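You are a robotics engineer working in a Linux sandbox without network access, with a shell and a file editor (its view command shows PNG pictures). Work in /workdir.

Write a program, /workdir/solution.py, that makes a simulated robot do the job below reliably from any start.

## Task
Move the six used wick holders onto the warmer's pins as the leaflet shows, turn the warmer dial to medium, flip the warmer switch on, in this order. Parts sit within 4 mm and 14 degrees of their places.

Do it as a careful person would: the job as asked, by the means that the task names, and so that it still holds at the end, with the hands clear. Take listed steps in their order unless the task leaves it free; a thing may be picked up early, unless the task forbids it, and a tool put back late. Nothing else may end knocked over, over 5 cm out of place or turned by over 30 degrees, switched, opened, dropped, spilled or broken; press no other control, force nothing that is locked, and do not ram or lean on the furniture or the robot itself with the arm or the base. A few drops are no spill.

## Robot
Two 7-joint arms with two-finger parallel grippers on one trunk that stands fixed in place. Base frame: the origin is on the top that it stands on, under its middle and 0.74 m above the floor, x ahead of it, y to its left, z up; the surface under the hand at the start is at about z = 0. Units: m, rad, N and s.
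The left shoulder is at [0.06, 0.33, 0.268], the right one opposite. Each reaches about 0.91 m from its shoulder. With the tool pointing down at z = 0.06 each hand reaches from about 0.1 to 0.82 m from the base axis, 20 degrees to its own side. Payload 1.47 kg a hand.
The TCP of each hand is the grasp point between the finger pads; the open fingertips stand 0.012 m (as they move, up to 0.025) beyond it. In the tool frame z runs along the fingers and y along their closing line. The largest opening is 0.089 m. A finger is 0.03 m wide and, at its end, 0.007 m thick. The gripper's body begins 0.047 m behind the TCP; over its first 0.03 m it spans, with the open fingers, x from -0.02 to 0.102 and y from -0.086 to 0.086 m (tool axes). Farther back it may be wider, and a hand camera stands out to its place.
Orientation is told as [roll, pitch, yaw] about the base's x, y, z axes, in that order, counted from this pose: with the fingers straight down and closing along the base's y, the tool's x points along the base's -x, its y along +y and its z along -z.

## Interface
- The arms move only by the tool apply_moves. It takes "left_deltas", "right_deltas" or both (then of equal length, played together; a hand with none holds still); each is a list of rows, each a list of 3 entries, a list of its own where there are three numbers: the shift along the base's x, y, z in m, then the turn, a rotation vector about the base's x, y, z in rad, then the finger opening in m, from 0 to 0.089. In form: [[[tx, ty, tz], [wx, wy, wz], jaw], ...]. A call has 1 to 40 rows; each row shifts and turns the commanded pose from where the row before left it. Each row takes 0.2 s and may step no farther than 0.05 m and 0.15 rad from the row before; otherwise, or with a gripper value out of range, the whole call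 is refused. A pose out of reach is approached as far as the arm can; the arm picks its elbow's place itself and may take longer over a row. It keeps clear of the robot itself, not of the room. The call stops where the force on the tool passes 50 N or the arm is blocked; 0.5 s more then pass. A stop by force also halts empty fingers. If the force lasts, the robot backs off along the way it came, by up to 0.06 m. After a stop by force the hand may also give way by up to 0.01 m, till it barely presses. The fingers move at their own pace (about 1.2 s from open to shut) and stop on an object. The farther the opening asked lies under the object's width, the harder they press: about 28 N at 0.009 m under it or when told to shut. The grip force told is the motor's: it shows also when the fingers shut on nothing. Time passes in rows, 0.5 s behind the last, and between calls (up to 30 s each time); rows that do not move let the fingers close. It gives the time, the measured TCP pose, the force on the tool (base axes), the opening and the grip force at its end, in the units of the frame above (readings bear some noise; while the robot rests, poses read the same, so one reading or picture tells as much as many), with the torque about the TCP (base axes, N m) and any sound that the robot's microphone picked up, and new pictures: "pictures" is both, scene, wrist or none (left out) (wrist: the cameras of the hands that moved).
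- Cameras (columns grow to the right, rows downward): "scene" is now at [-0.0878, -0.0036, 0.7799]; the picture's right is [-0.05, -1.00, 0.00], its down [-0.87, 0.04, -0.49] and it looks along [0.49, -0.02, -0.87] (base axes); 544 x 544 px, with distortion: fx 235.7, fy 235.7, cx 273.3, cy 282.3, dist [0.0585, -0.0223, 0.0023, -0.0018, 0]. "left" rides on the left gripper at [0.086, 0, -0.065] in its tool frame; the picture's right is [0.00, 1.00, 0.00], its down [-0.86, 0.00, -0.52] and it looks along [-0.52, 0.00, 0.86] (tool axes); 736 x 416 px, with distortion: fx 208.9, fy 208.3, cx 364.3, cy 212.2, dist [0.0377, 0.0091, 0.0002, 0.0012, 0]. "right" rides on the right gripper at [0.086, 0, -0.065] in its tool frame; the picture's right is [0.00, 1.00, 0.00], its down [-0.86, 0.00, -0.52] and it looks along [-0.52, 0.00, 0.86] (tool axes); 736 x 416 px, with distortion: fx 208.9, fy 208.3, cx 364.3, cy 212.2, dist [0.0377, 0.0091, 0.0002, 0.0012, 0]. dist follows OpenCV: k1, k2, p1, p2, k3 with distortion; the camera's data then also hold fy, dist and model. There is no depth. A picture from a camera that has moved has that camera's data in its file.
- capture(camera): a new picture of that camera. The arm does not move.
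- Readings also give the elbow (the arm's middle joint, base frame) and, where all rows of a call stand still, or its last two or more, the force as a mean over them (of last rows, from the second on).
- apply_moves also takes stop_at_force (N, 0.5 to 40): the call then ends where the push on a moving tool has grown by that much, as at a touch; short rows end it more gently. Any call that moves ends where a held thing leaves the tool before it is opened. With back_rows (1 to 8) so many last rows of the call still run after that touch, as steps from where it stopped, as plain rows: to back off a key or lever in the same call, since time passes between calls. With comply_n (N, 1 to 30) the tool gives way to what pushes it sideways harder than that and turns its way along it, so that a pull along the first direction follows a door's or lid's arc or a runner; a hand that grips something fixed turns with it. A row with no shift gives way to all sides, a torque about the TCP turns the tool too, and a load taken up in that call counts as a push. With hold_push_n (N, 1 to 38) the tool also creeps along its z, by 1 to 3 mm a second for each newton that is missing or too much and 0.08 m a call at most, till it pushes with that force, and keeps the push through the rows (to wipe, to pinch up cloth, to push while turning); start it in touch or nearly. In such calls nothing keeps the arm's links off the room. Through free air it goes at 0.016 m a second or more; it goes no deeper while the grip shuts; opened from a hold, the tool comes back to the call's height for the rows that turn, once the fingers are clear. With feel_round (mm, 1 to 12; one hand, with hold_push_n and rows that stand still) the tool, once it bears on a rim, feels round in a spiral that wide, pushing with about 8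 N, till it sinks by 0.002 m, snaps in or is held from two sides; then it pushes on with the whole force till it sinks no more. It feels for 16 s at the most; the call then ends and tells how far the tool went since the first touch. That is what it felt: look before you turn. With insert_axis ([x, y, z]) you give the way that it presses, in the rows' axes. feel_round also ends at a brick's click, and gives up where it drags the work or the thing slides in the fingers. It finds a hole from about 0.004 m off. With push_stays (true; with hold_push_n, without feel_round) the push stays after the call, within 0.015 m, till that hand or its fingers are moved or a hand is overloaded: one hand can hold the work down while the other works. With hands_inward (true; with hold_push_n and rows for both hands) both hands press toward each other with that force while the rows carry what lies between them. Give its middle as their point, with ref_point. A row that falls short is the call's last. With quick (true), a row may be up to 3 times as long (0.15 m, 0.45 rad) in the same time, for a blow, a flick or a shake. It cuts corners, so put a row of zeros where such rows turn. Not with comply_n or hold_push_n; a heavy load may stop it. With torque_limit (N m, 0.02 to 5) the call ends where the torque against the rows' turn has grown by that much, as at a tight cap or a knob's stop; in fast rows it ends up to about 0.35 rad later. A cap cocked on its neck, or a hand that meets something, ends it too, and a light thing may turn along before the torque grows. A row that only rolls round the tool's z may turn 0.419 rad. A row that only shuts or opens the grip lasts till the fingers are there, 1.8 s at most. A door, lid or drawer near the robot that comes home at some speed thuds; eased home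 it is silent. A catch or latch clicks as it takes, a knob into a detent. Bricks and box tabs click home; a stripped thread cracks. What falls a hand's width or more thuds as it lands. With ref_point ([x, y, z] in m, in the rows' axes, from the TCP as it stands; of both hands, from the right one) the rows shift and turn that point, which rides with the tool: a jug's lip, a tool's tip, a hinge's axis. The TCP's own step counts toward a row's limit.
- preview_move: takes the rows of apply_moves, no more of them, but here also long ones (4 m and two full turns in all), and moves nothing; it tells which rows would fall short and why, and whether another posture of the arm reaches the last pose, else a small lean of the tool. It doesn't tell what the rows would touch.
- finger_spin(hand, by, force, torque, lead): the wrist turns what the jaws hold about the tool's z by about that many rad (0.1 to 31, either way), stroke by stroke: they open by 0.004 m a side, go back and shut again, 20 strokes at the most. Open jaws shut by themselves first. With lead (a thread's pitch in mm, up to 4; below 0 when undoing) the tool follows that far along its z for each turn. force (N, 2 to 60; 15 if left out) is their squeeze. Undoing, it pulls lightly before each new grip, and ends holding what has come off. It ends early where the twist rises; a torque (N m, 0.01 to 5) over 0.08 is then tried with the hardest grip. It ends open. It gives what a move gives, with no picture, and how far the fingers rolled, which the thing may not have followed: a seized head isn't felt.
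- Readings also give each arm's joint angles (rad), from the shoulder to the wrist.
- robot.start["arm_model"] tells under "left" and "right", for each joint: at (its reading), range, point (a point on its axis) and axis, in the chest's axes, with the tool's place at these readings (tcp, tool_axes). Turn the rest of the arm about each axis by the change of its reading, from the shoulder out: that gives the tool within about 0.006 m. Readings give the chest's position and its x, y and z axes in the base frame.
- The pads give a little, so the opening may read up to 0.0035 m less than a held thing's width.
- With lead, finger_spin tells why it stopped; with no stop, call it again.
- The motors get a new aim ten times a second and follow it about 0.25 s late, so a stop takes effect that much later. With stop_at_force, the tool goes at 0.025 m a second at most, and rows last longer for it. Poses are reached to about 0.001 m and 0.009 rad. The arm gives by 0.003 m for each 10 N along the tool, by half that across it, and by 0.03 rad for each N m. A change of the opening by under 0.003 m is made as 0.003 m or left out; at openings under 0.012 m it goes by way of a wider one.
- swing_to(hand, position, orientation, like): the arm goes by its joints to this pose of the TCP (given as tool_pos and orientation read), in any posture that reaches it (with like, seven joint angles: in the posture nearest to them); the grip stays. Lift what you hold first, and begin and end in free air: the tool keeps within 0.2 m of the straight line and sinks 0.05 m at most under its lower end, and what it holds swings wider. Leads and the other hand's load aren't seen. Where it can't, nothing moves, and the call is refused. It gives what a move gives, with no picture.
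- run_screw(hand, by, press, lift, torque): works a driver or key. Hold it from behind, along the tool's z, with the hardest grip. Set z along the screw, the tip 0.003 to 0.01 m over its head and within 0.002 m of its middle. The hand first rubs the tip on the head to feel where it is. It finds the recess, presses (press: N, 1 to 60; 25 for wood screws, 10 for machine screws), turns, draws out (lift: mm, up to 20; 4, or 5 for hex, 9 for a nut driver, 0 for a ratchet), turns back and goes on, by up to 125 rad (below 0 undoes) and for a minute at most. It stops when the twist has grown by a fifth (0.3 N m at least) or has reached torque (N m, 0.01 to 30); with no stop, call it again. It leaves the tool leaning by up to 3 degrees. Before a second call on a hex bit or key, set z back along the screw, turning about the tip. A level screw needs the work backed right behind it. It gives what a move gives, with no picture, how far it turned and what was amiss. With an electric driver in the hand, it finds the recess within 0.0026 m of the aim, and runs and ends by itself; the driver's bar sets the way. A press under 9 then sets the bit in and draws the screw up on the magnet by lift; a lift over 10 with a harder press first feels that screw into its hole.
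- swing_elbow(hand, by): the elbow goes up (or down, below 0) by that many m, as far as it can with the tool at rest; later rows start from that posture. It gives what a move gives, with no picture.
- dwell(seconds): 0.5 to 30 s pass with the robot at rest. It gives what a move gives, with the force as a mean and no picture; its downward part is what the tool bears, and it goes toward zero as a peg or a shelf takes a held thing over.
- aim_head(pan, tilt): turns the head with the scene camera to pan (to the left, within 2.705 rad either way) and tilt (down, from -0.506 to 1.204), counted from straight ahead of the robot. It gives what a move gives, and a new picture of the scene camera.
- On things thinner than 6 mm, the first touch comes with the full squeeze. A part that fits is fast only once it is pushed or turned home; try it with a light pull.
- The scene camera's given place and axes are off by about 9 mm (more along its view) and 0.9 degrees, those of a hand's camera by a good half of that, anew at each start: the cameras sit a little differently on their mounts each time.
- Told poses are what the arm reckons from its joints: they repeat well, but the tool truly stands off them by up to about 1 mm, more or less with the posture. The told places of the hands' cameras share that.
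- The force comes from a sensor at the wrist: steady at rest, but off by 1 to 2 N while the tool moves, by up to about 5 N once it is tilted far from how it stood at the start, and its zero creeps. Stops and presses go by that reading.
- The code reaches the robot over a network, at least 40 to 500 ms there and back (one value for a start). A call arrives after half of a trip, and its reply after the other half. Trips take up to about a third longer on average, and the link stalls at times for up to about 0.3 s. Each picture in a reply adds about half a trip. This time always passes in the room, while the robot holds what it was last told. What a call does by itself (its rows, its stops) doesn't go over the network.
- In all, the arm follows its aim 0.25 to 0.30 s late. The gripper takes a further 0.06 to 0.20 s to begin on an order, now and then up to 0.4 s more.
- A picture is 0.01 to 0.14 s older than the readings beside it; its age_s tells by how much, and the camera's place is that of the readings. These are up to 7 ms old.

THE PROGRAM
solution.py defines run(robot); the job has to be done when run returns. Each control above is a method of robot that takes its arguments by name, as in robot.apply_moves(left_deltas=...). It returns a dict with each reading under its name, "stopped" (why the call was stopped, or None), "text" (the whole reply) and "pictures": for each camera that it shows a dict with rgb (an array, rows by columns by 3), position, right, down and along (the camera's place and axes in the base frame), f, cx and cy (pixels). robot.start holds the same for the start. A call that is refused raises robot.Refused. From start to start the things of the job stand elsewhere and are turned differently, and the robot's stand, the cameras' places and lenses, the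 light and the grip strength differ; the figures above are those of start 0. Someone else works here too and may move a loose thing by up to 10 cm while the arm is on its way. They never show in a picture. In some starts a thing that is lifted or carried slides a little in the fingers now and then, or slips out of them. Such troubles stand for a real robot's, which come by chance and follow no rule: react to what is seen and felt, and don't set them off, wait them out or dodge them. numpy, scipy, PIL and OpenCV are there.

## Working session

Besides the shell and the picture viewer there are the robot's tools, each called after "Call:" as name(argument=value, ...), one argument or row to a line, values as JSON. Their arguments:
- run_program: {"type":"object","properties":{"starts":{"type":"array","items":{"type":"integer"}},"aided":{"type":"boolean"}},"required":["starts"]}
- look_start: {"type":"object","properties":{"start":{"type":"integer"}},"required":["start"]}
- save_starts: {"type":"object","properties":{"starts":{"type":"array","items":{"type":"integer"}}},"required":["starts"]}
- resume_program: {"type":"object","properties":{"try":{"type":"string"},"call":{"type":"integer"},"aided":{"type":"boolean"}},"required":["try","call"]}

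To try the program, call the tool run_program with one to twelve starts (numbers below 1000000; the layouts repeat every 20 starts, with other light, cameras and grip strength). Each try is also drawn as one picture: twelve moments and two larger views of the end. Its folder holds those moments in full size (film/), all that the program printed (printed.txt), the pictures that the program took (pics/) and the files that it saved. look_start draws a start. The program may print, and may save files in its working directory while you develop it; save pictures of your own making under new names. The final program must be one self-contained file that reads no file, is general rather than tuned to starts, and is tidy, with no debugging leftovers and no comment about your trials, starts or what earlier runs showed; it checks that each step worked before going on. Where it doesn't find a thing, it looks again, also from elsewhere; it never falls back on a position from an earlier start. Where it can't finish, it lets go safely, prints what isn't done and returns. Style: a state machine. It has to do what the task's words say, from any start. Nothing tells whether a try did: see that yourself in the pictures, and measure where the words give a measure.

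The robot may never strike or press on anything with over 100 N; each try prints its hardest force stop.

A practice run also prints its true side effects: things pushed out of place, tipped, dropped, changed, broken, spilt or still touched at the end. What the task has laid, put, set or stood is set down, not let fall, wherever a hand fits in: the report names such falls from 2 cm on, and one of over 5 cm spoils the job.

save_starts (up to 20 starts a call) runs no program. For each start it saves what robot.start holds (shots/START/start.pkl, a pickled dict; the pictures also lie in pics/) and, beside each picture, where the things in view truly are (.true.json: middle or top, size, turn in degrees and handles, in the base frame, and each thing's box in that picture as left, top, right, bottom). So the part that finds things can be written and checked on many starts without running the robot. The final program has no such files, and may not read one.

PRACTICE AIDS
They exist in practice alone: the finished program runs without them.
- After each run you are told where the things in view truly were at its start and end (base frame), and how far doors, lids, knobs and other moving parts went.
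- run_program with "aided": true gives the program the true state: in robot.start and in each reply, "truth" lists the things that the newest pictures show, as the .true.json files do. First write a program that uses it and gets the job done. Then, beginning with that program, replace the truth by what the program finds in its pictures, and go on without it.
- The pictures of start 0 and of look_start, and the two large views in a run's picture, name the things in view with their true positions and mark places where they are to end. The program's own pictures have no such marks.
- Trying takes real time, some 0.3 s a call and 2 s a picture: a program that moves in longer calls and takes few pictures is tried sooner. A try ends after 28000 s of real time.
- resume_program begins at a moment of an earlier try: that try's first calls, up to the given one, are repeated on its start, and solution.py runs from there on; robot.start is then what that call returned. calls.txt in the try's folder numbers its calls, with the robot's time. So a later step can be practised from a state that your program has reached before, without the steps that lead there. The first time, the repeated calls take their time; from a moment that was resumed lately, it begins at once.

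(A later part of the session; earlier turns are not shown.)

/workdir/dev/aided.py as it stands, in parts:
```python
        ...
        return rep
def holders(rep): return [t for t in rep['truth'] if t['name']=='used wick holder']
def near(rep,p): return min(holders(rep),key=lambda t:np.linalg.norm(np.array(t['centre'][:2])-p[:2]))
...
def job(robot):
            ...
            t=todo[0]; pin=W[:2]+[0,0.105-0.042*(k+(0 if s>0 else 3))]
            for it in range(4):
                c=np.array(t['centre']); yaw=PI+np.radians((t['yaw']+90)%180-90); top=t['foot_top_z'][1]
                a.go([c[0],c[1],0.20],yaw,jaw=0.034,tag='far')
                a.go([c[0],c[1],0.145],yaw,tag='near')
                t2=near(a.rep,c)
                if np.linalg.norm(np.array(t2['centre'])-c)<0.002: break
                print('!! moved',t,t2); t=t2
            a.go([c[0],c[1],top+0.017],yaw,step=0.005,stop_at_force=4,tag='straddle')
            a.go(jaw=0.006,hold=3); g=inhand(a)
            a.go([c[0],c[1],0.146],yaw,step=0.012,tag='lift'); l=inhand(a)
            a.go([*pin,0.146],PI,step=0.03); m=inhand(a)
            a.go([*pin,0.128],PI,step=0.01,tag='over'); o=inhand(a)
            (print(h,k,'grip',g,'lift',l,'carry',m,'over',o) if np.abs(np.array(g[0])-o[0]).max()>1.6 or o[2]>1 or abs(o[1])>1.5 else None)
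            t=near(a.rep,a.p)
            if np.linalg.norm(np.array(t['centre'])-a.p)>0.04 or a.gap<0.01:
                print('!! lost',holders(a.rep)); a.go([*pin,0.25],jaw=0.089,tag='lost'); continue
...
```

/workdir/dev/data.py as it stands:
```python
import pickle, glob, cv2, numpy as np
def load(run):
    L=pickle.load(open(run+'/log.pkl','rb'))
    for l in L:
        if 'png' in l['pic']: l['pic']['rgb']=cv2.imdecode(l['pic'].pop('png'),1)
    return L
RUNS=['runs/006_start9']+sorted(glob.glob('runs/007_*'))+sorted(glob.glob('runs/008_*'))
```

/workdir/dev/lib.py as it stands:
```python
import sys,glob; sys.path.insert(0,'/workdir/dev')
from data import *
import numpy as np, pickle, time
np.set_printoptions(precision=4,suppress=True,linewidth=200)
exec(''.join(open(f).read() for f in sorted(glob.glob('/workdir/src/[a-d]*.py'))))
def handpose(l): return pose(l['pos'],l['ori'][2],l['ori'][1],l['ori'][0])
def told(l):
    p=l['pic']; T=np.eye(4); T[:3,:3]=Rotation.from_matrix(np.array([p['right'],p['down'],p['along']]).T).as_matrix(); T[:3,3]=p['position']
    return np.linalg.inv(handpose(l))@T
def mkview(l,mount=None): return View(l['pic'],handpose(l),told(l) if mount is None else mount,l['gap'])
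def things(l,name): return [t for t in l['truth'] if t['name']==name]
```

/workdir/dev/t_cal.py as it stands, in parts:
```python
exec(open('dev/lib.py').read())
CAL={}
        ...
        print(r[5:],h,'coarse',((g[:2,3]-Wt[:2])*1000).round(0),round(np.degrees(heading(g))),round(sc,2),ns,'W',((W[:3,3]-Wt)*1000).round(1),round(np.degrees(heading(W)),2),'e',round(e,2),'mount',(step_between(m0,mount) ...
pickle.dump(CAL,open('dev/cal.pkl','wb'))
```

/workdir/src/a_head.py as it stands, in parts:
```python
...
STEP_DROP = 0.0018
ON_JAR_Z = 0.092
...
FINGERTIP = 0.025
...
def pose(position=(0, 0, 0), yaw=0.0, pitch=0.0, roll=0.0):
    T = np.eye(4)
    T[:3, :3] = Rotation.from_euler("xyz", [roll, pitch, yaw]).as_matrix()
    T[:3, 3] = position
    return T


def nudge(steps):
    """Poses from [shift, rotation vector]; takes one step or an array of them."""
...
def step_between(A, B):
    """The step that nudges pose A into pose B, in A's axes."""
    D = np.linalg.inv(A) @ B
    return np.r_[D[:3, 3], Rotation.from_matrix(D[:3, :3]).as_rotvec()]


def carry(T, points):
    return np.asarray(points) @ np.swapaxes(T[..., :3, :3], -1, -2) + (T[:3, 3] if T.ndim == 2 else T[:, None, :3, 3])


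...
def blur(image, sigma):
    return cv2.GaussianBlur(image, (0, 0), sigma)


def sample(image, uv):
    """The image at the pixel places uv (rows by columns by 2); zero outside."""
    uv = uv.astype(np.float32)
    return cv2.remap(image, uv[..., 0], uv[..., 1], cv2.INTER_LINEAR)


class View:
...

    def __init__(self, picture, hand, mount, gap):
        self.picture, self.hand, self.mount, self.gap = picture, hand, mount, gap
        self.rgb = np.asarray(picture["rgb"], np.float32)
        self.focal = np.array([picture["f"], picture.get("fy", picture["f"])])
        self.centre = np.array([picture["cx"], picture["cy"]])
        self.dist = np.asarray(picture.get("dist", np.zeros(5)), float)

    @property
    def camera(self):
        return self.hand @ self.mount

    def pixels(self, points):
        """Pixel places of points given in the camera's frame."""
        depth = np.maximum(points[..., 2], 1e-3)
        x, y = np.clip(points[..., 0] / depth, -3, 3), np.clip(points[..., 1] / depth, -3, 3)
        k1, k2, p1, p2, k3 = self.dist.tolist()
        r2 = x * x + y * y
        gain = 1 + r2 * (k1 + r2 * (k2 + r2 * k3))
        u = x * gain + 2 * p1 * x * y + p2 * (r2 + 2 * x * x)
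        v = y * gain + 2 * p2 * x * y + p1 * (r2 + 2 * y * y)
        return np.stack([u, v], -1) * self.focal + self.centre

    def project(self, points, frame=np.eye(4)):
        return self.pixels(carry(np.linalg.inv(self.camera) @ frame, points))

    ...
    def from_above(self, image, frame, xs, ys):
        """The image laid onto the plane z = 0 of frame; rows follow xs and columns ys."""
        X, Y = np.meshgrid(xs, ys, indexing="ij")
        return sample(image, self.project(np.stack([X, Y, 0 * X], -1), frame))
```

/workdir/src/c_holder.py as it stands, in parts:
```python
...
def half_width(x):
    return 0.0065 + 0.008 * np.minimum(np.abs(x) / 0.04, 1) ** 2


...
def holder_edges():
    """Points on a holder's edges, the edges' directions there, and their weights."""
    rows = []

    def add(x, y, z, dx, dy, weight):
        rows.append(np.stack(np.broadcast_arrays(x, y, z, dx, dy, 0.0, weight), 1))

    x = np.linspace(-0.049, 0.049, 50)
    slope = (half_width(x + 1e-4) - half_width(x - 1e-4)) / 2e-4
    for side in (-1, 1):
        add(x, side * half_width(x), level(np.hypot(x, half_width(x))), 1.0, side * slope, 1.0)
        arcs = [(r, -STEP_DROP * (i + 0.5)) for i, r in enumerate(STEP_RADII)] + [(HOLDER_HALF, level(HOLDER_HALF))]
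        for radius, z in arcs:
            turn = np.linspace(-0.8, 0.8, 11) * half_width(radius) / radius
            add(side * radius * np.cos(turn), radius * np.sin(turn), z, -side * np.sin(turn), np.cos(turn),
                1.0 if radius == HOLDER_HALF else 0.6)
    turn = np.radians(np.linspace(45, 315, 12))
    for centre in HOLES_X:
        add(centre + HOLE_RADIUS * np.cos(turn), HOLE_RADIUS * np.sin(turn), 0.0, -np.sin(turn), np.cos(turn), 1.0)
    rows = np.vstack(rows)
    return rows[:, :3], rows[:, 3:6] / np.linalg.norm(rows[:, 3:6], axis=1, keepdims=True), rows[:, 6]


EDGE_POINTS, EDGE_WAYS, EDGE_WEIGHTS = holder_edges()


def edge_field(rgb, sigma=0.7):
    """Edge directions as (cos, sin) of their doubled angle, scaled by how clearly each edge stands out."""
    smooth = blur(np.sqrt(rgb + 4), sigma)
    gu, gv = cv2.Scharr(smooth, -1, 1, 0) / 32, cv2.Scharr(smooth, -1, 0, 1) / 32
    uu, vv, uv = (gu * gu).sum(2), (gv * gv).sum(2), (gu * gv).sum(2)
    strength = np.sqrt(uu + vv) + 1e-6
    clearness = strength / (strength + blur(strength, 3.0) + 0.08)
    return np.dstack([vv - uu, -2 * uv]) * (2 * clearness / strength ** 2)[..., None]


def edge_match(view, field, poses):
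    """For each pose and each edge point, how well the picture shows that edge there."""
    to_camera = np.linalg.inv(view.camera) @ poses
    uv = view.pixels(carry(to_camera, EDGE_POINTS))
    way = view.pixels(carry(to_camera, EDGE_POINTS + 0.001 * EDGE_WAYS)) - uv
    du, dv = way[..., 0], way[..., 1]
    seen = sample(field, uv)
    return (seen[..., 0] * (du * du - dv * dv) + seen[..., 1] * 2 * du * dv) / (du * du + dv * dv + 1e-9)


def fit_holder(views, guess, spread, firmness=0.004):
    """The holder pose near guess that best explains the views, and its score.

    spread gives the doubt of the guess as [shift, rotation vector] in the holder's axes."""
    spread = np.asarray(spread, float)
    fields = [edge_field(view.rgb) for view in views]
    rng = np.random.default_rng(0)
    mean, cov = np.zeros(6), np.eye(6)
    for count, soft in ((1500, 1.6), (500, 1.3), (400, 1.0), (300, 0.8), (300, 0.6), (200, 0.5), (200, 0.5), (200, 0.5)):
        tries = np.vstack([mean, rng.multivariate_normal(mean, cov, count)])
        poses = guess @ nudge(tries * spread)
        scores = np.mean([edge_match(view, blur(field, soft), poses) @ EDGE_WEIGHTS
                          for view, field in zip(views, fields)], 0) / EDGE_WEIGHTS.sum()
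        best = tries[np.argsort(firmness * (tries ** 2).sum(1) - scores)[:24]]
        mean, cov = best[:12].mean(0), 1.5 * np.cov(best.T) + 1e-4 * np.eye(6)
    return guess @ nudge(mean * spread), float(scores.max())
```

View /tmp/a.png

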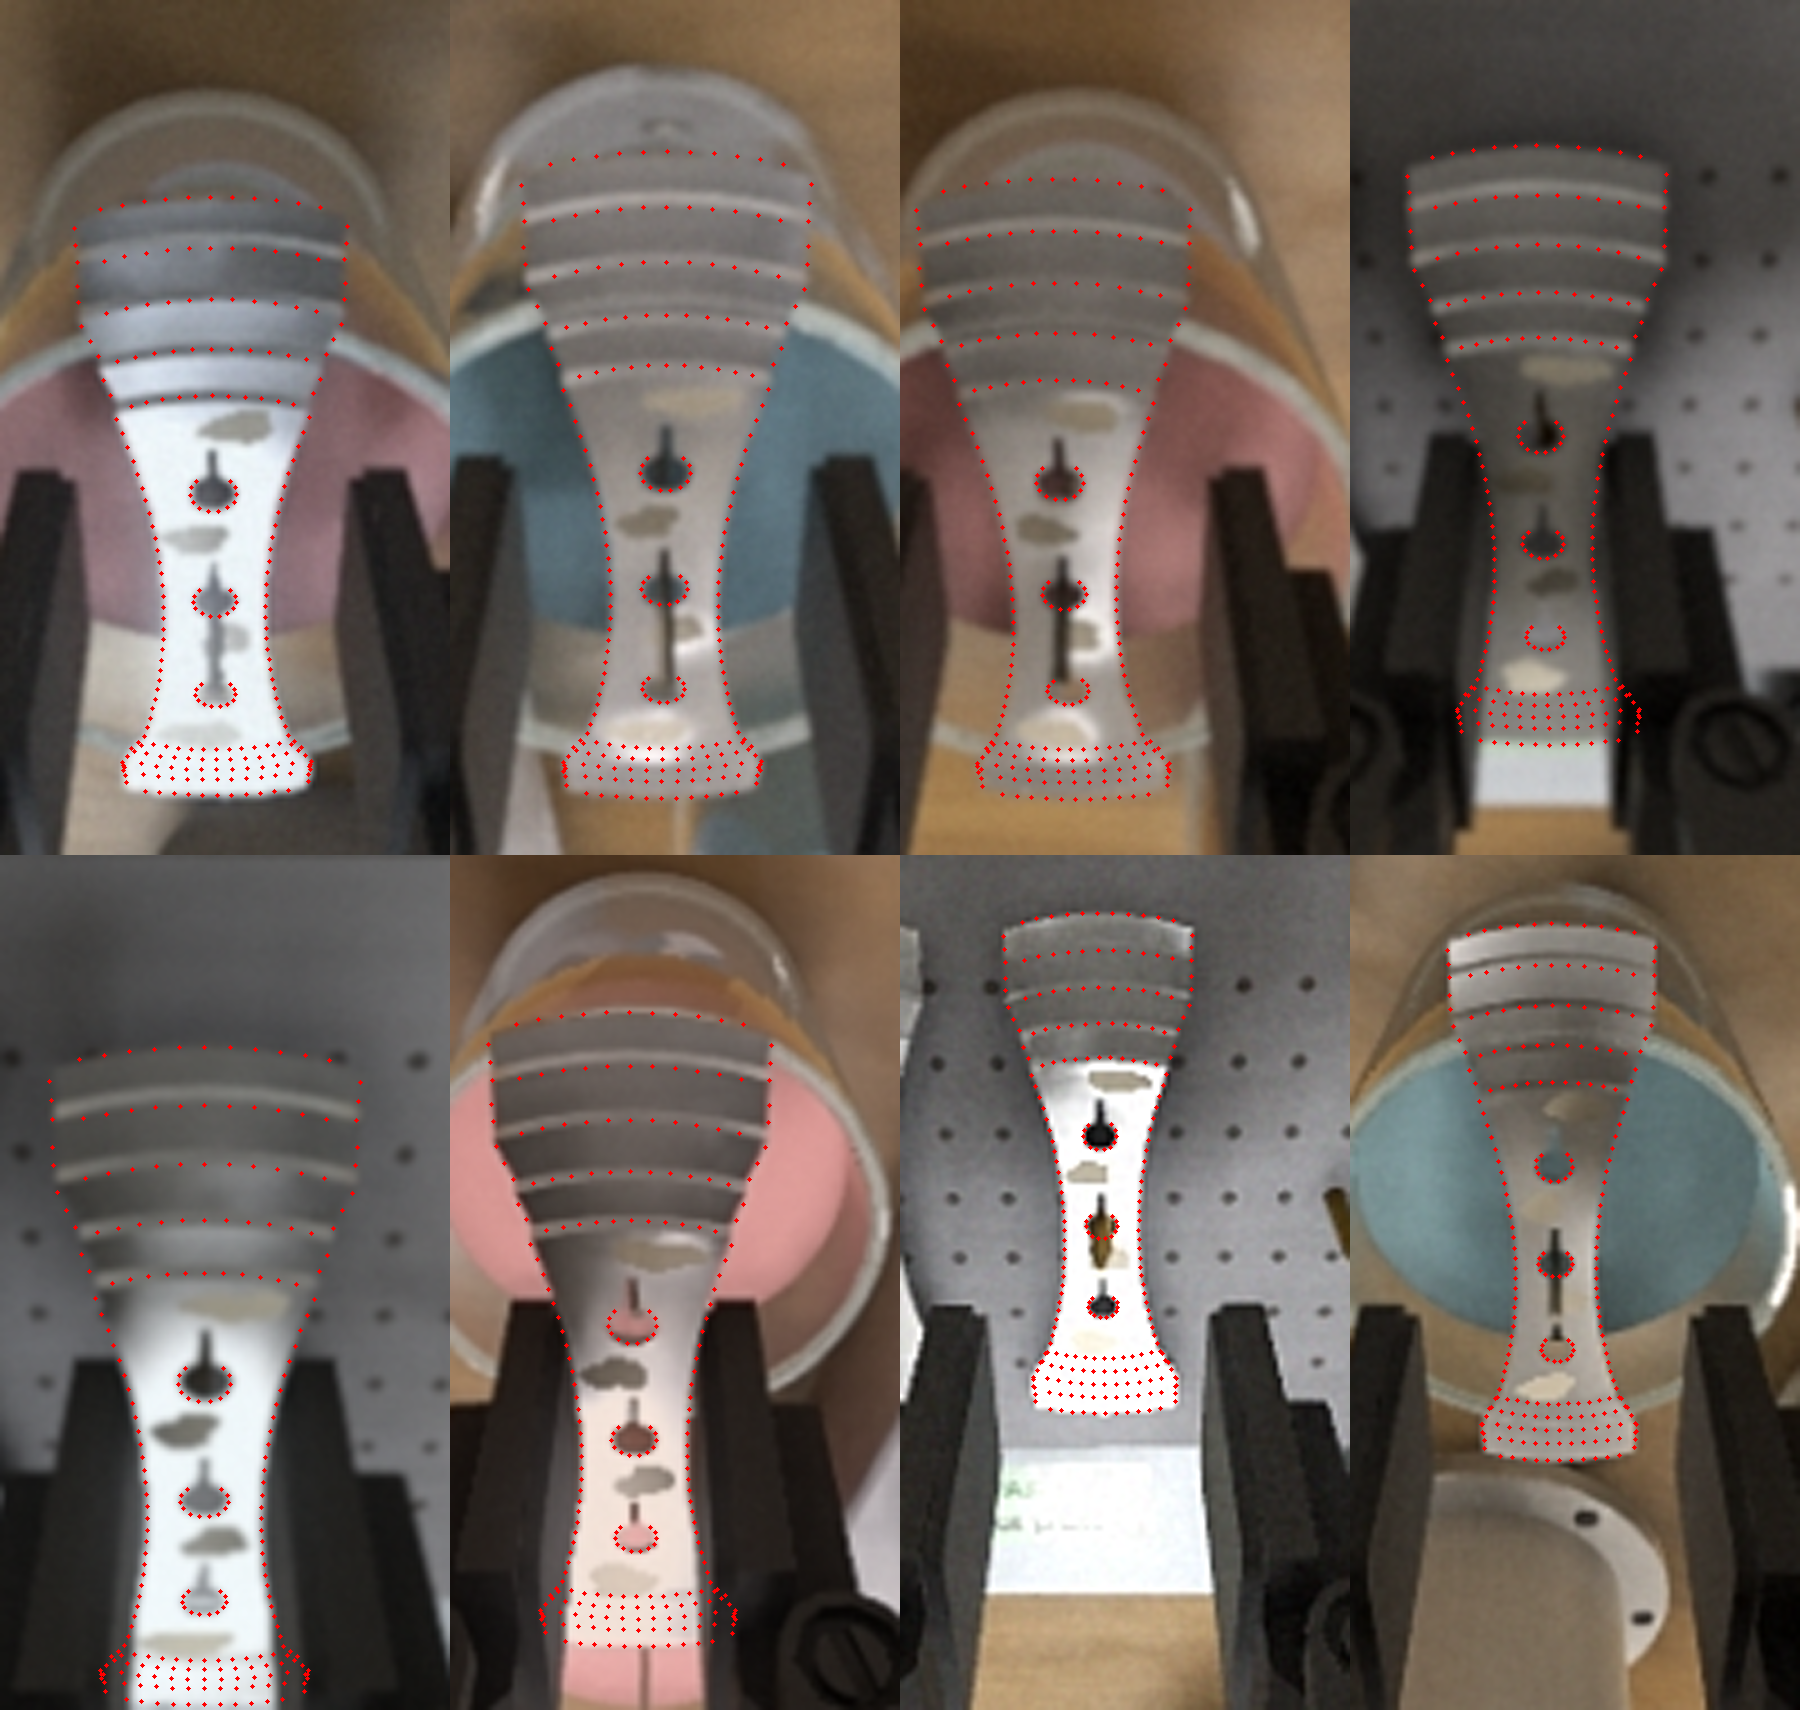

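```bash
cd /workdir && python3 - <<'E'
s=open('src/c_holder.py').read()
s=s.replace('''    """Points on a holder's edges, the edges' directions there, and their weights."""
    rows = []

    def add(x, y, z, dx, dy, weight):
        rows.append(np.stack(np.broadcast_arrays(x, y, z, dx, dy, 0.0, weight), 1))
''','''    """Points on a holder's edges, the edges' directions, and which end's step face each is (0: none)."""
    rows = []

    def add(x, y, z, dx, dy, end=0):
        rows.append(np.stack(np.broadcast_arrays(x, y, z, dx, dy, 0.0, end), 1))
''').replace("1.0, side * slope, 1.0)","1.0, side * slope)").replace("1.0 if radius == HOLDER_HALF else 0.6)","side * (radius < HOLDER_HALF))").replace("np.cos(turn), 1.0)","np.cos(turn))").replace("EDGE_WEIGHTS = holder","EDGE_ENDS = holder")
s=s.replace('''    """For each pose and each edge point, how well the picture shows that edge there."""
    to_camera = np.linalg.inv(view.camera) @ poses
    uv = view.pixels(carry(to_camera, EDGE_POINTS))
    way = view.pixels(carry(to_camera, EDGE_POINTS + 0.001 * EDGE_WAYS)) - uv
''','''    """For each of a set of similar poses, how well the picture shows a holder's edges there (up to about 1)."""
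    to_camera = np.linalg.inv(view.camera) @ poses
    eye = np.linalg.inv(to_camera[0])[:3, 3]
    facing = (EDGE_ENDS == 0) | ((EDGE_ENDS * eye[0] > 0) & (eye[2] > 0))
    uv = view.pixels(carry(to_camera, EDGE_POINTS[facing]))
    way = view.pixels(carry(to_camera, (EDGE_POINTS + 0.001 * EDGE_WAYS)[facing])) - uv
''').replace("return (seen[..., 0] * (du * du - dv * dv) + seen[..., 1] * 2 * du * dv) / (du * du + dv * dv + 1e-9)","return np.mean((seen[..., 0] * (du * du - dv * dv) + seen[..., 1] * 2 * du * dv) / (du * du + dv * dv + 1e-9), 1)")
s=s.replace('''np.mean([edge_match(view, blur(field, soft), poses) @ EDGE_WEIGHTS
                          for view, field in zip(views, fields)], 0) / EDGE_WEIGHTS.sum()''','''np.mean([edge_match(view, blur(field, soft), poses) for view, field in zip(views, fields)], 0)''')
open('src/c_holder.py','w').write(s)
E
cat > /tmp/t5.py <<'E'
exec(open('dev/lib.py').read())
from scipy.optimize import minimize
CAL=pickle.load(open('dev/cal.pkl','rb'))
D=[]
for r in RUNS:
    L=load(r)
    for i,l in enumerate(L):
        if l['tag']=='straddle' and i%2==0:
            vs=[mkview(m,CAL[r,l['hand']][0]) for m in L[i-2:i+1]]
            t=min(things(l,'used wick holder'),key=lambda t:np.linalg.norm(np.array(t['centre'])-l['pos']))
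            G=pose([*t['centre'][:2],0.092],np.radians(t['yaw']))
            F=[blur(edge_field(v.rgb),0.8)[100:350].astype(np.float16) for v in vs]
            T=fit_holder(vs,G,[.001,.001,.001,.005,.005,.02])[0]
            for v in vs: v.rgb=None; v.picture=None; v.centre=v.centre-[0,100]
            D.append([vs,[f.astype(np.float32)[:,:480] for f in F],T,G])
print(len(D))
def setp(p):
    global STEP_RADII,STEP_DROP,HOLDER_HALF,HOLE_RADIUS,HOLES_X,half_width,EDGE_POINTS,EDGE_WAYS,EDGE_ENDS
    p=p/1000; STEP_RADII=tuple(p[:4]); STEP_DROP=p[4]; HOLDER_HALF=p[5]; HOLE_RADIUS=p[6]; HOLES_X=(-p[7],0,p[7])
    half_width=lambda x:p[8]+(p[9]-p[8])*np.minimum(np.abs(x)/p[10],1)**(p[11]*1000)
    EDGE_POINTS,EDGE_WAYS,EDGE_ENDS=holder_edges()
def sc(p):
    setp(p); return -np.mean([edge_match(v,f,T[None])[0] for vs,F,T,G in D for v,f in zip(vs,F)])
p=np.array([31.5,36.5,41.7,47,1.8,52.5,2.75,18,6.5,14.5,40,2])
for it in range(4):
    for k in range(12):
        ds=np.linspace(-.6,.6,13)*(.4 if k in(4,11) else 2 if k==10 else 1); p[k]+=ds[np.argmin([sc(p+d*np.eye(12)[k]) for d in ds])]
    print(p,sc(p))
    rng=np.random.default_rng(it)
    for d in D:
        for s in (1,.4,.2):
            P=d[2]@nudge(rng.normal(size=(300,6))*[.0003,.0002,.0003,0,0,.004]*s); S=sum(edge_match(v,f,P) for v,f in zip(d[0],d[1])); d[2]=P[S.argmax()]
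    E=np.array([step_between(d[3],d[2]) for d in D])*1000; print(E.mean(0),E.std(0))
E
time python3 /tmp/t5.py
```

```text
39
[31.5  36.9  42.3  47.3   1.8  52.4   2.75 18.    6.3  14.4  40.8   1.96] -0.8193291753594466
[ 0.3372 -0.0334  0.5914 -0.1181  1.8291 -0.8251] [0.4675 0.3674 0.4581 0.2178 0.8404 4.9797]
[31.5  36.9  42.9  47.3   1.8  52.3   2.75 18.    6.3  14.4  40.8   1.96] -0.8248462547021045
[ 0.3363 -0.0319  0.6094 -0.1178  1.8291 -0.5649] [0.5026 0.3604 0.4339 0.2177 0.8404 4.8726]
[31.5  36.9  43.   47.3   1.8  52.3   2.75 18.    6.3  14.4  40.8   1.96] -0.8253226082620282
[ 0.3106 -0.0314  0.5939 -0.118   1.8291 -0.6848] [0.4995 0.3621 0.4317 0.2178 0.8404 4.9391]
[31.5  37.1  43.   47.3   1.8  52.3   2.75 18.    6.3  14.4  40.8   1.96] -0.8254774184861625
[ 0.2648 -0.0371  0.5631 -0.1179  1.8291 -0.6503] [0.4937 0.3605 0.4447 0.2178 0.8404 4.9256]
real	0m41.424s
user	0m40.993s
sys	0m0.776s
```

```bash
cd /workdir && python3 - <<'E'
s=open('src/c_holder.py').read()
old=s[s.index("def edge_field"):s.index("def edge_match")]
new='''def edge_field(rgb):
    """Directions of edges and lines as (cos, sin) of their doubled angle, scaled by how clearly each stands out."""
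    def slopes(image):
        return cv2.Scharr(image, -1, 1, 0) / 32, cv2.Scharr(image, -1, 0, 1) / 32

    gu, gv = slopes(blur(np.sqrt(rgb + 4), 0.6))
    (guu, guv), (_, gvv) = slopes(gu), slopes(gv)
    gu, gv = np.dstack([gu, LW * guu, LW * guv]), np.dstack([gv, LW * guv, LW * gvv])
    uu, vv, uv = (gu * gu).sum(2), (gv * gv).sum(2), (gu * gv).sum(2)
    strength = np.sqrt(uu + vv) + 1e-6
    clearness = strength / (strength + blur(strength, 3.0) + 0.1)
    return np.dstack([vv - uu, -2 * uv]) * (2 * clearness / strength ** 2)[..., None]


LW = 1.3


'''
open('src/c_holder.py','w').write(s.replace(old,new))
E
sed -i 's/blur(edge_field(v.rgb),0.8)/blur(edge_field(v.rgb),0.6)/' /tmp/t5.py; time python3 /tmp/t5.py
```

```text
39
[31.4  36.5  42.3  47.6   1.84 52.4   3.05 18.    6.2  14.4  40.8   1.92] -0.8168006209673199
[ 0.5905 -0.0359  0.9009 -0.0102  1.2239 -0.513 ] [0.4488 0.3624 0.4581 0.1386 0.5254 4.9612]
[31.5  36.5  42.3  47.9   1.84 52.3   3.05 18.    6.2  14.4  40.8   1.92] -0.8193069993980214
[ 0.5447 -0.0372  0.8686 -0.0101  1.2239 -0.3552] [0.4447 0.3606 0.4547 0.1386 0.5254 4.9958]
[31.5  36.6  42.4  48.    1.84 52.3   3.05 18.    6.2  14.4  40.8   1.92] -0.8194958754657139
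[ 0.498  -0.0373  0.8295 -0.0101  1.2239 -0.4446] [0.4633 0.3643 0.4633 0.1387 0.5254 4.9086]
[31.5  36.6  42.4  48.    1.84 52.4   3.05 18.    6.2  14.4  40.8   1.92] -0.8196119164846166
[ 0.4588 -0.0399  0.7868 -0.0101  1.2239 -0.387 ] [0.4672 0.3616 0.4627 0.1387 0.5254 5.0261]
real	0m48.850s
user	0m47.739s
sys	0m1.489s
```

```bash
cd /workdir && sed -i 's/^STEP_RADII = .*/STEP_RADII = (0.0315, 0.0366, 0.0423, 0.0477)/; s/^HOLDER_HALF = .*/HOLDER_HALF = 0.0524/; s/^HOLE_RADIUS = .*/HOLE_RADIUS = 0.0029/' src/a_head.py && sed -i 's|return 0.0065 + 0.008 \* np.minimum(np.abs(x) / 0.04, 1) \*\* 2|return 0.0063 + 0.0081 * np.minimum(np.abs(x) / 0.0405, 1) ** 2|' src/c_holder.py && cat > /tmp/t6.py <<'E'
exec(open('dev/lib.py').read())
CAL=pickle.load(open('dev/cal.pkl','rb'))
D=[]
for r in RUNS:
    L=load(r)
    for i,l in enumerate(L):
        if l['tag'] in('over','lift'):
            t=min(things(l,'used wick holder'),key=lambda t:np.linalg.norm(np.array(t['centre'])-l['pos']))
            D.append((r,l['tag'],{k:l[k] for k in('pic','pos','ori','gap','hand')},t))
for LW in (0.0,0.8,1.3):
    E=[];rng=np.random.default_rng(1)
    for r,tag,l,t in D:
        v=mkview(l,CAL[r,l['hand']][0])
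        G=v.hand@pose([0,0,-0.017],np.pi)@nudge(rng.normal(size=6)*[.001,0,.001,0,.02,0])
        T,sc=fit_holder([v],G,[.003,.0006,.003,.02,.07,.015])
        c=carry(T,[0,0,-0.004]); e=(c-t['centre'])*1000; e=np.r_[T[:3,:3].T@e,np.degrees(np.arccos(T[2,2]))-t['tilt'],sc]; E.append(e)
        if np.abs(e[:3]).max()>2 or sc<.6: print(r,tag,e.round(2),t['tilt'])
    E=np.array(E); print(LW,E.mean(0),E.std(0),E[:,4].min())
E
time python3 /tmp/t6.py
```

```text
runs/006_start9 lift [ 2.31 -0.62  2.01  0.13  0.79] 0
runs/007_start4 lift [ 1.46 -0.03  2.51  0.65  0.88] 0
runs/007_start4 lift [1.53 0.53 2.18 0.51 0.89] 0
runs/007_start6 lift [2.09 0.64 0.98 0.55 0.87] 0
runs/008_start21 lift [ 2.25 -0.07  2.35  0.05  0.89] 0
runs/008_start25 over [ 2.01 -0.6   0.65  0.35  0.83] 0
runs/008_start28 lift [ 2.27 -0.13  0.34  0.16  0.71] 1
runs/008_start28 over [ 2.52 -0.23  1.57  0.63  0.85] 0
runs/008_start30 over [1.94 0.2  2.85 0.56 0.89] 0
runs/008_start30 over [ 2.52 -0.26  2.3   0.68  0.88] 0
runs/008_start31 lift [ 2.8  -0.2   1.73  0.44  0.94] 0
runs/008_start31 lift [2.39 0.31 2.08 0.34 0.92] 0
runs/008_start31 lift [ 2.07 -0.37  0.95 -0.79  0.78] 1
0.0 [ 0.2529 -0.0146  0.3572  0.4458  0.8634] [0.8321 0.467  0.8037 0.5329 0.0606] 0.6869129357288061
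runs/007_start4 over [ 0.48 -0.9   2.15 -0.56  0.83] 1
runs/008_start30 over [1.65 0.15 2.65 0.55 0.87] 0
0.8 [ 0.3042 -0.0086  0.3618  0.3873  0.8702] [0.5597 0.4403 0.7219 0.5186 0.0549] 0.7086279830876141
runs/007_start4 over [ 1.15 -0.94  2.78 -0.29  0.84] 1
runs/007_start4 over [ 0.31 -0.38  2.35  0.3   0.85] 0
runs/007_start6 lift [2.14 0.2  0.2  0.88 0.88] 0
runs/008_start21 over [ 1.87 -0.81  2.27  0.79  0.87] 0
runs/008_start21 over [1.36 0.18 2.02 0.91 0.85] 0
runs/008_start30 over [1.34 0.1  2.39 0.54 0.85] 0
runs/008_start30 over [0.59 0.23 2.1  0.34 0.86] 0
runs/008_start31 over [2.15 0.85 1.99 1.06 0.86] 0
1.3 [ 0.6539 -0.0106  0.6843  0.411   0.8574] [0.5566 0.4286 0.7532 0.5483 0.0512] 0.7041536450564662
real	1m19.607s
user	1m12.371s
sys	0m8.209s
```

```bash
cd /workdir && python3 - <<'E'
s=open('src/c_holder.py').read()
s=s.replace("LW * ","0.8 * ").replace("LW = 1.3\n\n\n","")
s+='''

def spot_holders(views, z, x_range, y_range, most=8):
    """Rough poses of the likeliest level holders with their tops at height z, the best first."""
    res, reach = 0.0015, 40
    xs, ys = (np.arange(low - reach * res, high + reach * res, res) for low, high in (x_range, y_range))
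    outline = EDGE_ENDS == 0
    layers = np.round(-EDGE_POINTS[outline, 2] / (2 * STEP_DROP)).astype(int)
    fields = []
    for layer in range(layers.max() + 1):
        frame = pose([0, 0, z - 2 * STEP_DROP * layer])
        shown = [cv2.erode(view.from_above(view.clear, frame, xs, ys), np.ones((5, 5)))[..., None] for view in views]
        total = sum(edge_field(view.from_above(view.rgb, frame, xs, ys)) * part for view, part in zip(views, shown))
        fields.append(blur(total / np.maximum(sum(shown), 1), 0.8))
    yaws = np.radians(np.arange(-90, 90, 4))
    scores = np.zeros((len(yaws), len(xs) - 2 * reach, len(ys) - 2 * reach), np.float32)
    for score, yaw in zip(scores, yaws):
        cells = np.round(carry(pose(yaw=yaw), EDGE_POINTS[outline])[:, :2] / res).astype(int) + reach
        dx, dy, _ = carry(pose(yaw=yaw), EDGE_WAYS[outline]).T
        for (i, j), layer, weights in zip(cells, layers, np.c_[dy * dy - dx * dx, 2 * dx * dy].astype(np.float32) / len(cells)):
            part = fields[layer][i:i + score.shape[0], j:j + score.shape[1]]
            score += part[..., 0] * weights[0] + part[..., 1] * weights[1]
    best, found = scores.max(0), []
    for _ in range(most):
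        i, j = np.unravel_index(best.argmax(), best.shape)
        found.append(pose([xs[i + reach], ys[j + reach], z], yaws[scores[:, i, j].argmax()]))
        cv2.circle(best, (int(j), int(i)), int(0.025 / res), -1.0, -1)
    return found
'''
open('src/c_holder.py','w').write(s)
s=open('src/a_head.py').read()
s=s.replace('''    def pixels(self, points):''','''    @property
    def clear(self):
        """1 for the part of the picture ahead of the fingertips, which the gripper never hides."""
        mask = np.zeros(self.rgb.shape[:2], np.float32)
        mask[:int(self.project([[-0.012, 0, -FINGERTIP]], self.hand)[0, 1] * 0 + TIPROW(self))] = 1
        return mask

    def pixels(self, points):''')
s=s.replace("self.project([[-0.012, 0, -FINGERTIP]], self.hand)[0, 1] * 0 + TIPROW(self)","self.project([[-0.008, 0, -FINGERTIP]], self.hand)[0, 1]")
open('src/a_head.py','w').write(s)
E
cat > /tmp/t7.py <<'E'
exec(open('dev/lib.py').read())
CAL=pickle.load(open('dev/cal.pkl','rb'))
for r in RUNS:
    L=load(r)
    for h,s in(('left',1),('right',-1)):
        S=[l for l in L if l['tag']=='survey' and l['hand']==h]; m,W=CAL[r,h]; vs=[mkview(l,m) for l in S]
        tr=things(S[0],'used wick holder')+things(S[1],'used wick holder')
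        t0=time.time(); F=spot_holders(vs,ON_JAR_Z,(0.05,0.6),sorted(W[1,3]+s*np.array([.14,.6])),6); t1=time.time(); o=[]
        for G in F:
            use=[v for v in vs if sample(v.clear,v.project(EDGE_POINTS,G)[None]).mean()>0.9] or vs
            T,sc=fit_holder(use,G,[.002,.002,.001,.005,.005,.05])
            d=min(np.linalg.norm(T[:2,3]-t['centre'][:2]) for t in tr)*1000
            o.append('%5.1f/%.2f/%d'%(d,sc,len(use)))
        print(r[5:],h,*o,round(t1-t0,1),round(time.time()-t1,1),vs[0].clear[:,0].sum())
E
time python3 /tmp/t7.py
```

```text
006_start9 left   0.6/0.84/2   0.9/0.88/1   0.8/0.77/1  61.2/0.31/2  86.8/0.30/1  84.6/0.34/1 1.6 1.2 252.0
006_start9 right   0.5/0.82/1   0.9/0.82/1   0.4/0.89/1  83.3/0.37/2  86.5/0.34/1  98.6/0.31/1 1.6 1.4 246.0
007_start12 left   1.4/0.84/1   0.7/0.88/1   0.8/0.75/1  76.6/0.43/1 100.3/0.31/1  69.6/0.31/1 2.0 0.8 246.0
007_start12 right   0.2/0.81/1   0.6/1.01/1   0.2/0.86/2  60.0/0.41/1  54.3/0.30/1 325.5/0.35/1 1.5 1.2 252.0
007_start3 left   0.7/0.97/1   0.2/0.81/1   0.7/0.75/1 101.6/0.39/1 105.2/0.27/1  46.9/0.30/1 1.6 0.8 250.0
007_start3 right   0.1/0.95/1   0.5/0.89/1   0.2/0.73/1  66.2/0.45/1  67.0/0.48/1 258.2/0.24/2 1.6 1.0 245.0
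007_start4 left   0.6/0.93/1   0.4/0.95/1   0.8/0.81/1  93.7/0.32/2  98.1/0.23/1 101.3/0.30/1 1.9 1.5 249.0
007_start4 right   1.5/0.82/1   1.3/0.84/1   1.2/0.86/2  94.8/0.33/1  76.5/0.35/1  72.9/0.35/2 1.9 1.1 247.0
007_start6 left   0.2/0.85/1   0.9/0.93/1   0.7/0.84/1  89.5/0.38/1  76.0/0.44/1 119.7/0.28/1 1.6 0.9 257.0
007_start6 right   1.9/0.99/1   1.7/0.83/1   1.5/0.93/1 104.3/0.37/2  70.3/0.40/1  92.9/0.28/1 1.6 1.1 253.0
008_start20 left   0.6/0.81/1   1.0/0.83/1   0.2/0.84/1  70.2/0.43/1  45.8/0.31/1 113.8/0.33/1 2.3 1.0 255.0
008_start20 right   2.1/0.81/1   2.1/0.88/1   2.7/0.80/1  57.7/0.42/1  50.7/0.32/1 234.7/0.34/1 1.7 1.0 251.0
008_start21 left   0.9/0.81/1   0.2/0.79/1   0.8/0.86/2  65.0/0.44/1  70.7/0.30/1 146.4/0.31/1 2.0 1.2 246.0
008_start21 right   0.3/0.77/1   0.7/0.95/2   0.4/0.86/1  58.0/0.43/1  88.3/0.44/1 272.4/0.34/1 1.6 1.0 239.0
008_start22 left   0.8/1.00/1   0.4/0.88/1   1.1/0.76/1  94.7/0.36/1 104.1/0.26/1 108.9/0.27/1 2.2 1.0 240.0
008_start22 right   0.8/0.96/1   0.3/0.78/1   0.4/0.91/1 105.5/0.34/2  92.2/0.30/1  95.0/0.31/2 1.7 1.2 248.0
008_start25 left   1.5/0.76/1   1.2/0.84/1  78.2/0.39/1   1.0/0.66/1  58.7/0.29/1 119.8/0.33/1 1.5 0.9 243.0
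008_start25 right   1.2/0.76/1   1.2/0.97/1   1.4/0.91/1  91.3/0.37/1  86.8/0.37/1  63.1/0.35/2 1.6 1.0 250.0
008_start27 left   0.2/0.94/1   0.6/0.93/1   0.8/0.82/1  43.3/0.31/1  40.2/0.32/1  47.3/0.38/1 1.7 0.9 246.0
008_start27 right   0.6/0.88/1   0.7/0.93/2   0.5/0.83/1  68.5/0.38/1  89.8/0.34/1 265.1/0.35/1 1.6 1.0 260.0
008_start28 left   0.3/0.83/1   0.8/0.90/1   0.7/0.83/1 100.1/0.38/1 131.2/0.32/1  53.2/0.29/1 1.6 0.9 250.0
008_start28 right   1.3/0.94/1   1.0/0.76/1   0.2/0.95/2  68.3/0.44/1 298.8/0.35/1  87.5/0.31/1 1.6 1.0 247.0
008_start30 left   0.4/0.78/1   1.3/0.95/1   1.6/0.86/1  93.2/0.45/1 129.2/0.31/2 107.0/0.32/1 1.6 1.0 247.0
008_start30 right   1.1/0.93/1   1.1/0.84/1   0.4/0.98/1  84.0/0.45/1  71.8/0.29/1 257.7/0.35/1 1.5 0.9 246.0
008_start31 left   1.4/0.80/1   1.9/1.00/1   1.0/0.81/2 104.1/0.38/1  96.5/0.27/1 107.6/0.25/1 1.6 1.0 250.0
008_start31 right   0.7/0.80/1   0.7/0.82/1   0.3/1.00/1 100.2/0.33/1  97.9/0.45/1  79.2/0.31/2 1.9 1.0 242.0
real	1m17.557s
user	1m17.475s
sys	0m0.865s
```

```bash
cd /workdir && cat > /tmp/t8.py <<'E'
import json,glob,numpy as np,cv2
ims=[]
for s in range(20):
    f=glob.glob(f'/workdir/shots/{s}/**/*scene.true.json',recursive=True)[0]
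    d=json.load(open(f)); d=d if isinstance(d,list) else d.get('things',d)
    im=np.full((330,480,3),255,np.uint8); P=lambda x,y:(int(220-y*400),int(320-x*400))
    def rect(c,sz,yaw,col):
        a=np.radians(yaw); R=np.array([[np.cos(a),-np.sin(a)],[np.sin(a),np.cos(a)]])
        cv2.polylines(im,[np.array([P(*(np.array(c[:2])+R@(np.array(q)*sz[:2]/2))) for q in((1,1),(1,-1),(-1,-1),(-1,1))])],True,col,1)
    for t in d:
        if t['name']=='leaflet': rect(t['centre'],np.array(t['size']),t['yaw'],(255,0,0)); print(s,t['centre'],t['size'],t['yaw'],t['tilt'])
        if t['name']=='used wick holder':
            rect(t['centre'],np.array(t['size']),t['yaw'],(0,0,0)); cv2.circle(im,P(*t['centre'][:2]),16,(0,0,255),1)
            a=np.radians(t['yaw']); rect(np.array(t['centre'][:2])+0.041*np.array([np.cos(a),np.sin(a)]),np.array([.122,.11]),t['yaw'],(0,180,0))
        if t['name']=='warmer dial': rect(np.array(t['centre'])+[.08,0,0],np.array([.22,.28]),0,(100,100,100))
    for y in(.33,0,-.33): cv2.circle(im,P(0.06 if y else 0,y),14,(0,0,0),1)
    cv2.putText(im,str(s),(5,20),0,.7,(0,0,0)); ims.append(im)
cv2.imwrite('/tmp/a.png',np.vstack([np.hstack(ims[i:i+4]) for i in range(0,20,4)]))
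E
python3 /tmp/t8.py
```

```text
0 [0.617, 0.076, 0.133] [0.42, 0.193, 0.265] -85.0 0
1 [0.626, 0.004, 0.133] [0.42, 0.193, 0.265] -88.0 0
2 [0.648, -0.068, 0.133] [0.42, 0.193, 0.265] -94.0 0
3 [0.604, -0.084, 0.133] [0.42, 0.193, 0.265] -89.0 0
4 [0.591, -0.068, 0.133] [0.42, 0.193, 0.265] -92.0 0
5 [0.569, 0.104, 0.133] [0.42, 0.193, 0.265] -88.0 0
6 [0.625, -0.151, 0.133] [0.42, 0.193, 0.265] -90.0 0
7 [0.647, -0.035, 0.133] [0.42, 0.193, 0.265] -89.0 0
8 [0.623, 0.033, 0.133] [0.42, 0.193, 0.265] -86.0 0
9 [0.586, 0.027, 0.133] [0.42, 0.193, 0.265] -96.0 0
10 [0.632, -0.063, 0.133] [0.42, 0.193, 0.265] -90.0 0
11 [0.575, 0.019, 0.133] [0.42, 0.193, 0.265] -94.0 0
12 [0.612, 0.025, 0.133] [0.42, 0.193, 0.265] -95.0 0
13 [0.598, -0.136, 0.133] [0.42, 0.193, 0.265] -90.0 0
14 [0.64, -0.019, 0.133] [0.42, 0.193, 0.265] -91.0 0
15 [0.656, 0.028, 0.133] [0.42, 0.193, 0.265] -93.0 0
16 [0.639, -0.043, 0.133] [0.42, 0.193, 0.265] -88.0 0
17 [0.639, -0.064, 0.133] [0.42, 0.193, 0.265] -86.0 0
18 [0.607, -0.005, 0.133] [0.42, 0.193, 0.265] -87.0 0
19 [0.649, -0.109, 0.133] [0.42, 0.193, 0.265] -93.0 0
```

View /tmp/a.png

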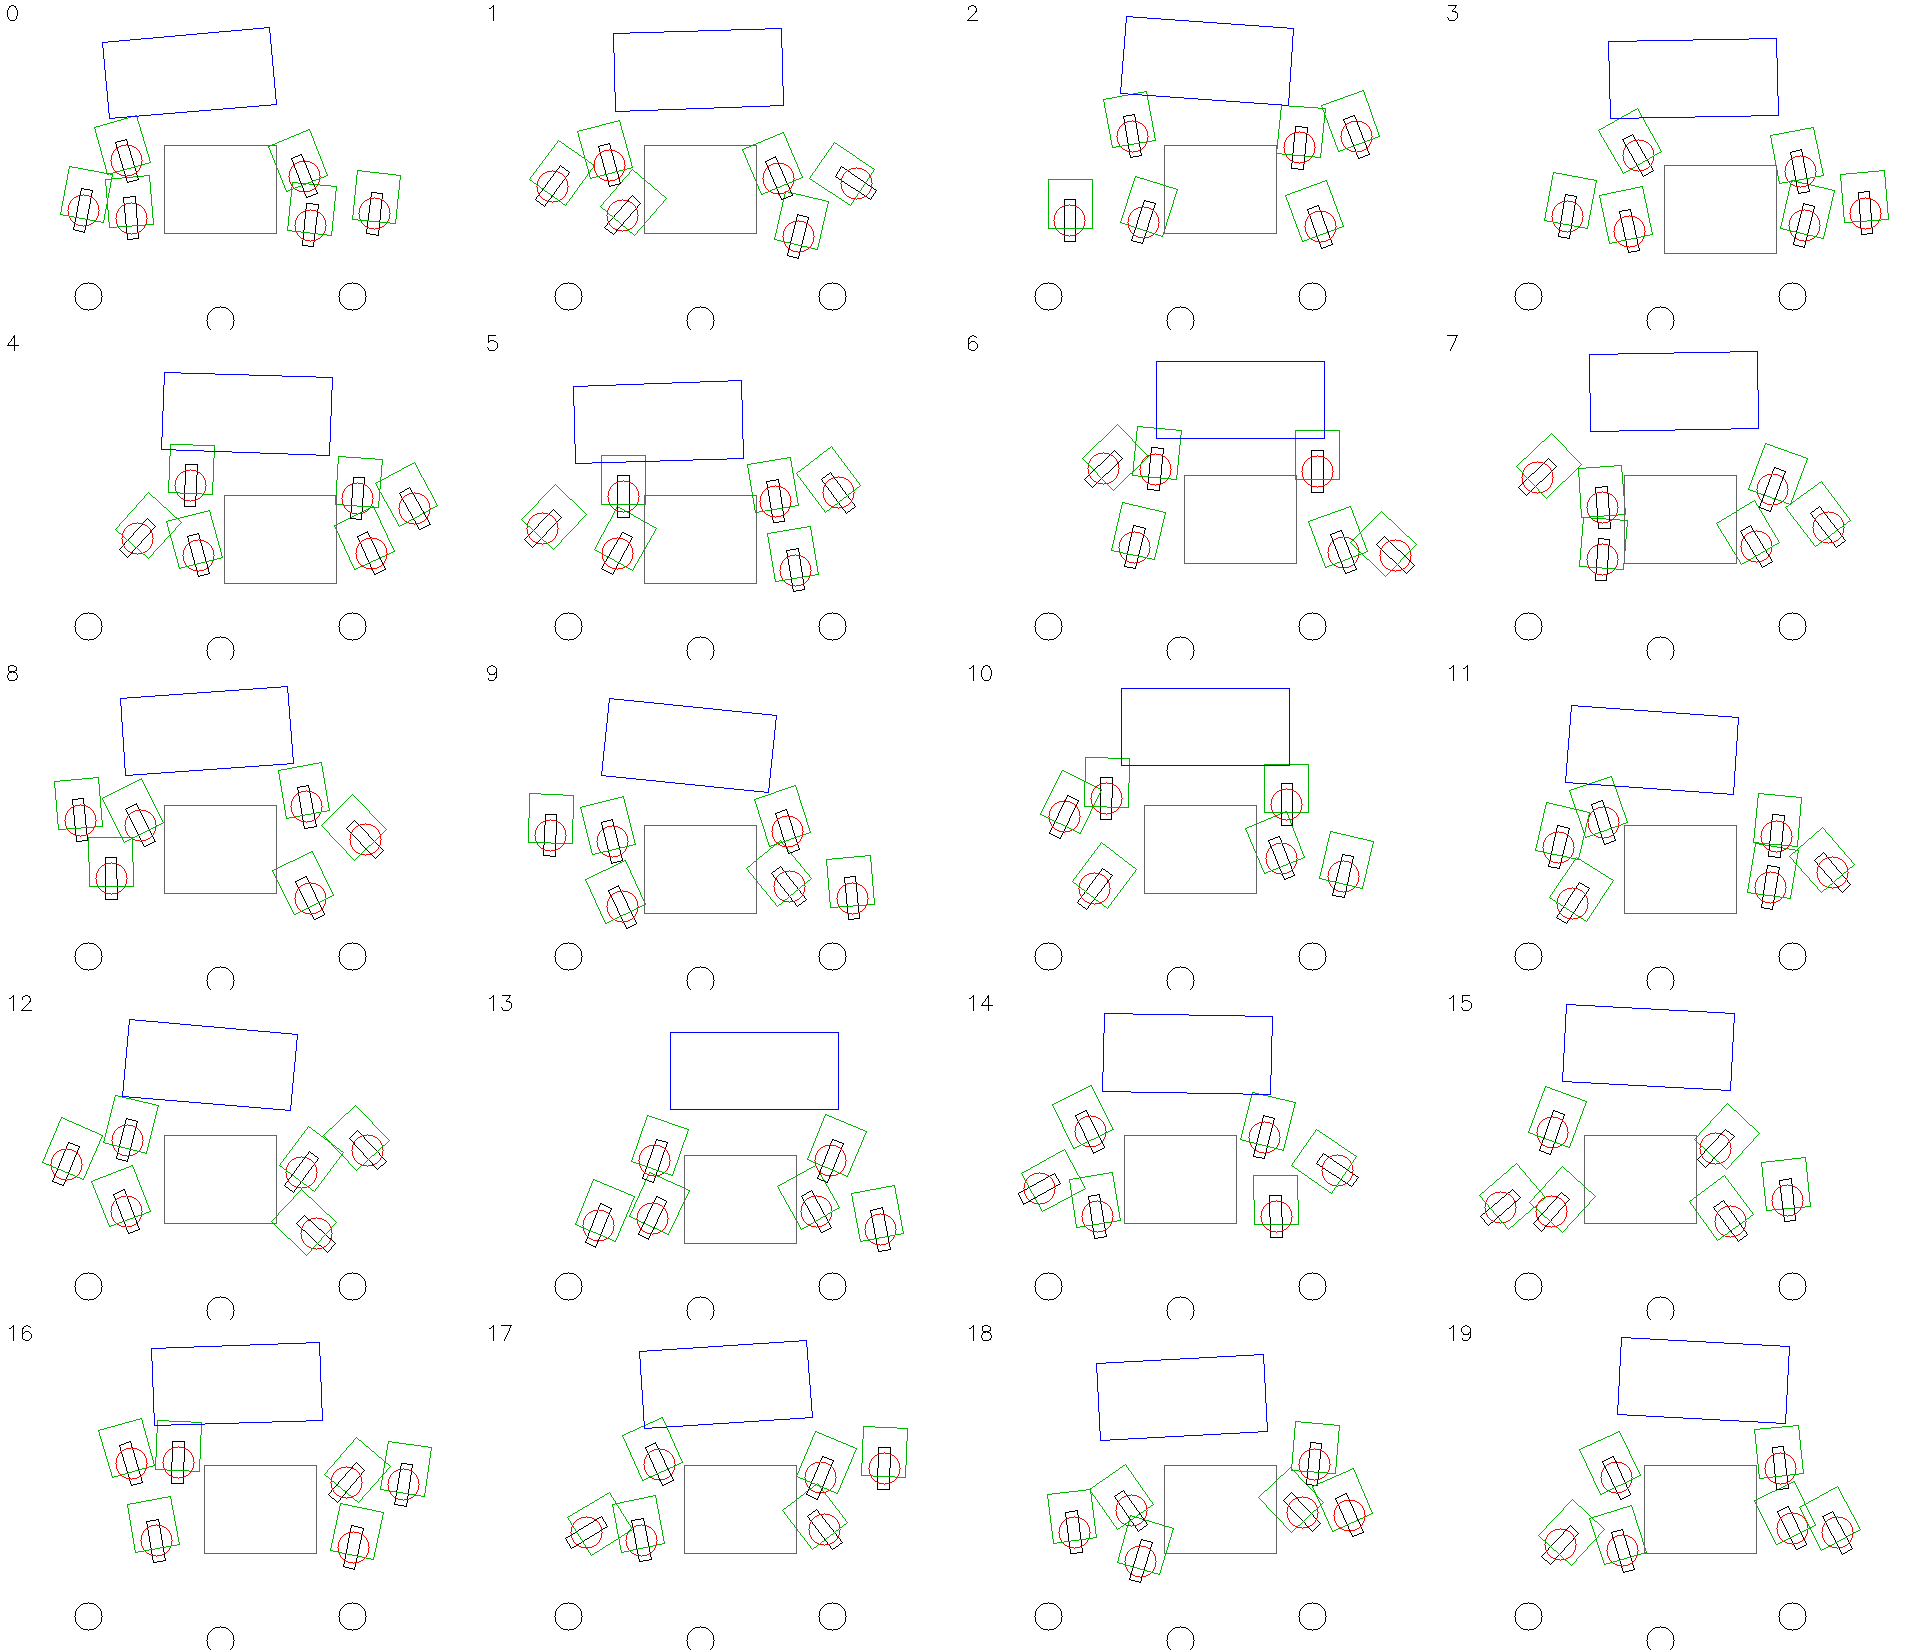

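```bash
cd /workdir && cat > /tmp/t9.py <<'E'
exec(open('dev/lib.py').read())
CAL=pickle.load(open('dev/cal.pkl','rb'))
rows=[]
for r in RUNS:
    L=load(r); m,W=CAL[r,'right']; row=[]
    for tag,z in(('dial0',PANEL_Z),('dial2',-0.006),('switch',-0.018)):
        l=[l for l in L if l['tag']==tag][0]; v=mkview(l,m)
        row.append(v.from_above(v.rgb,W@pose([0,0,z]),np.arange(-0.06,-0.15,-0.0006),np.arange(0.06,-0.15,-0.0006)))
    rows.append(np.hstack(row))
cv2.imwrite('/tmp/a.png',np.vstack(rows)[...,::-1])
E
python3 /tmp/t9.py
```

```text
[ WARN:0@5.913] global loadsave.cpp:1063 imwrite_ Unsupported depth image for selected encoder is fallbacked to CV_8U.
```

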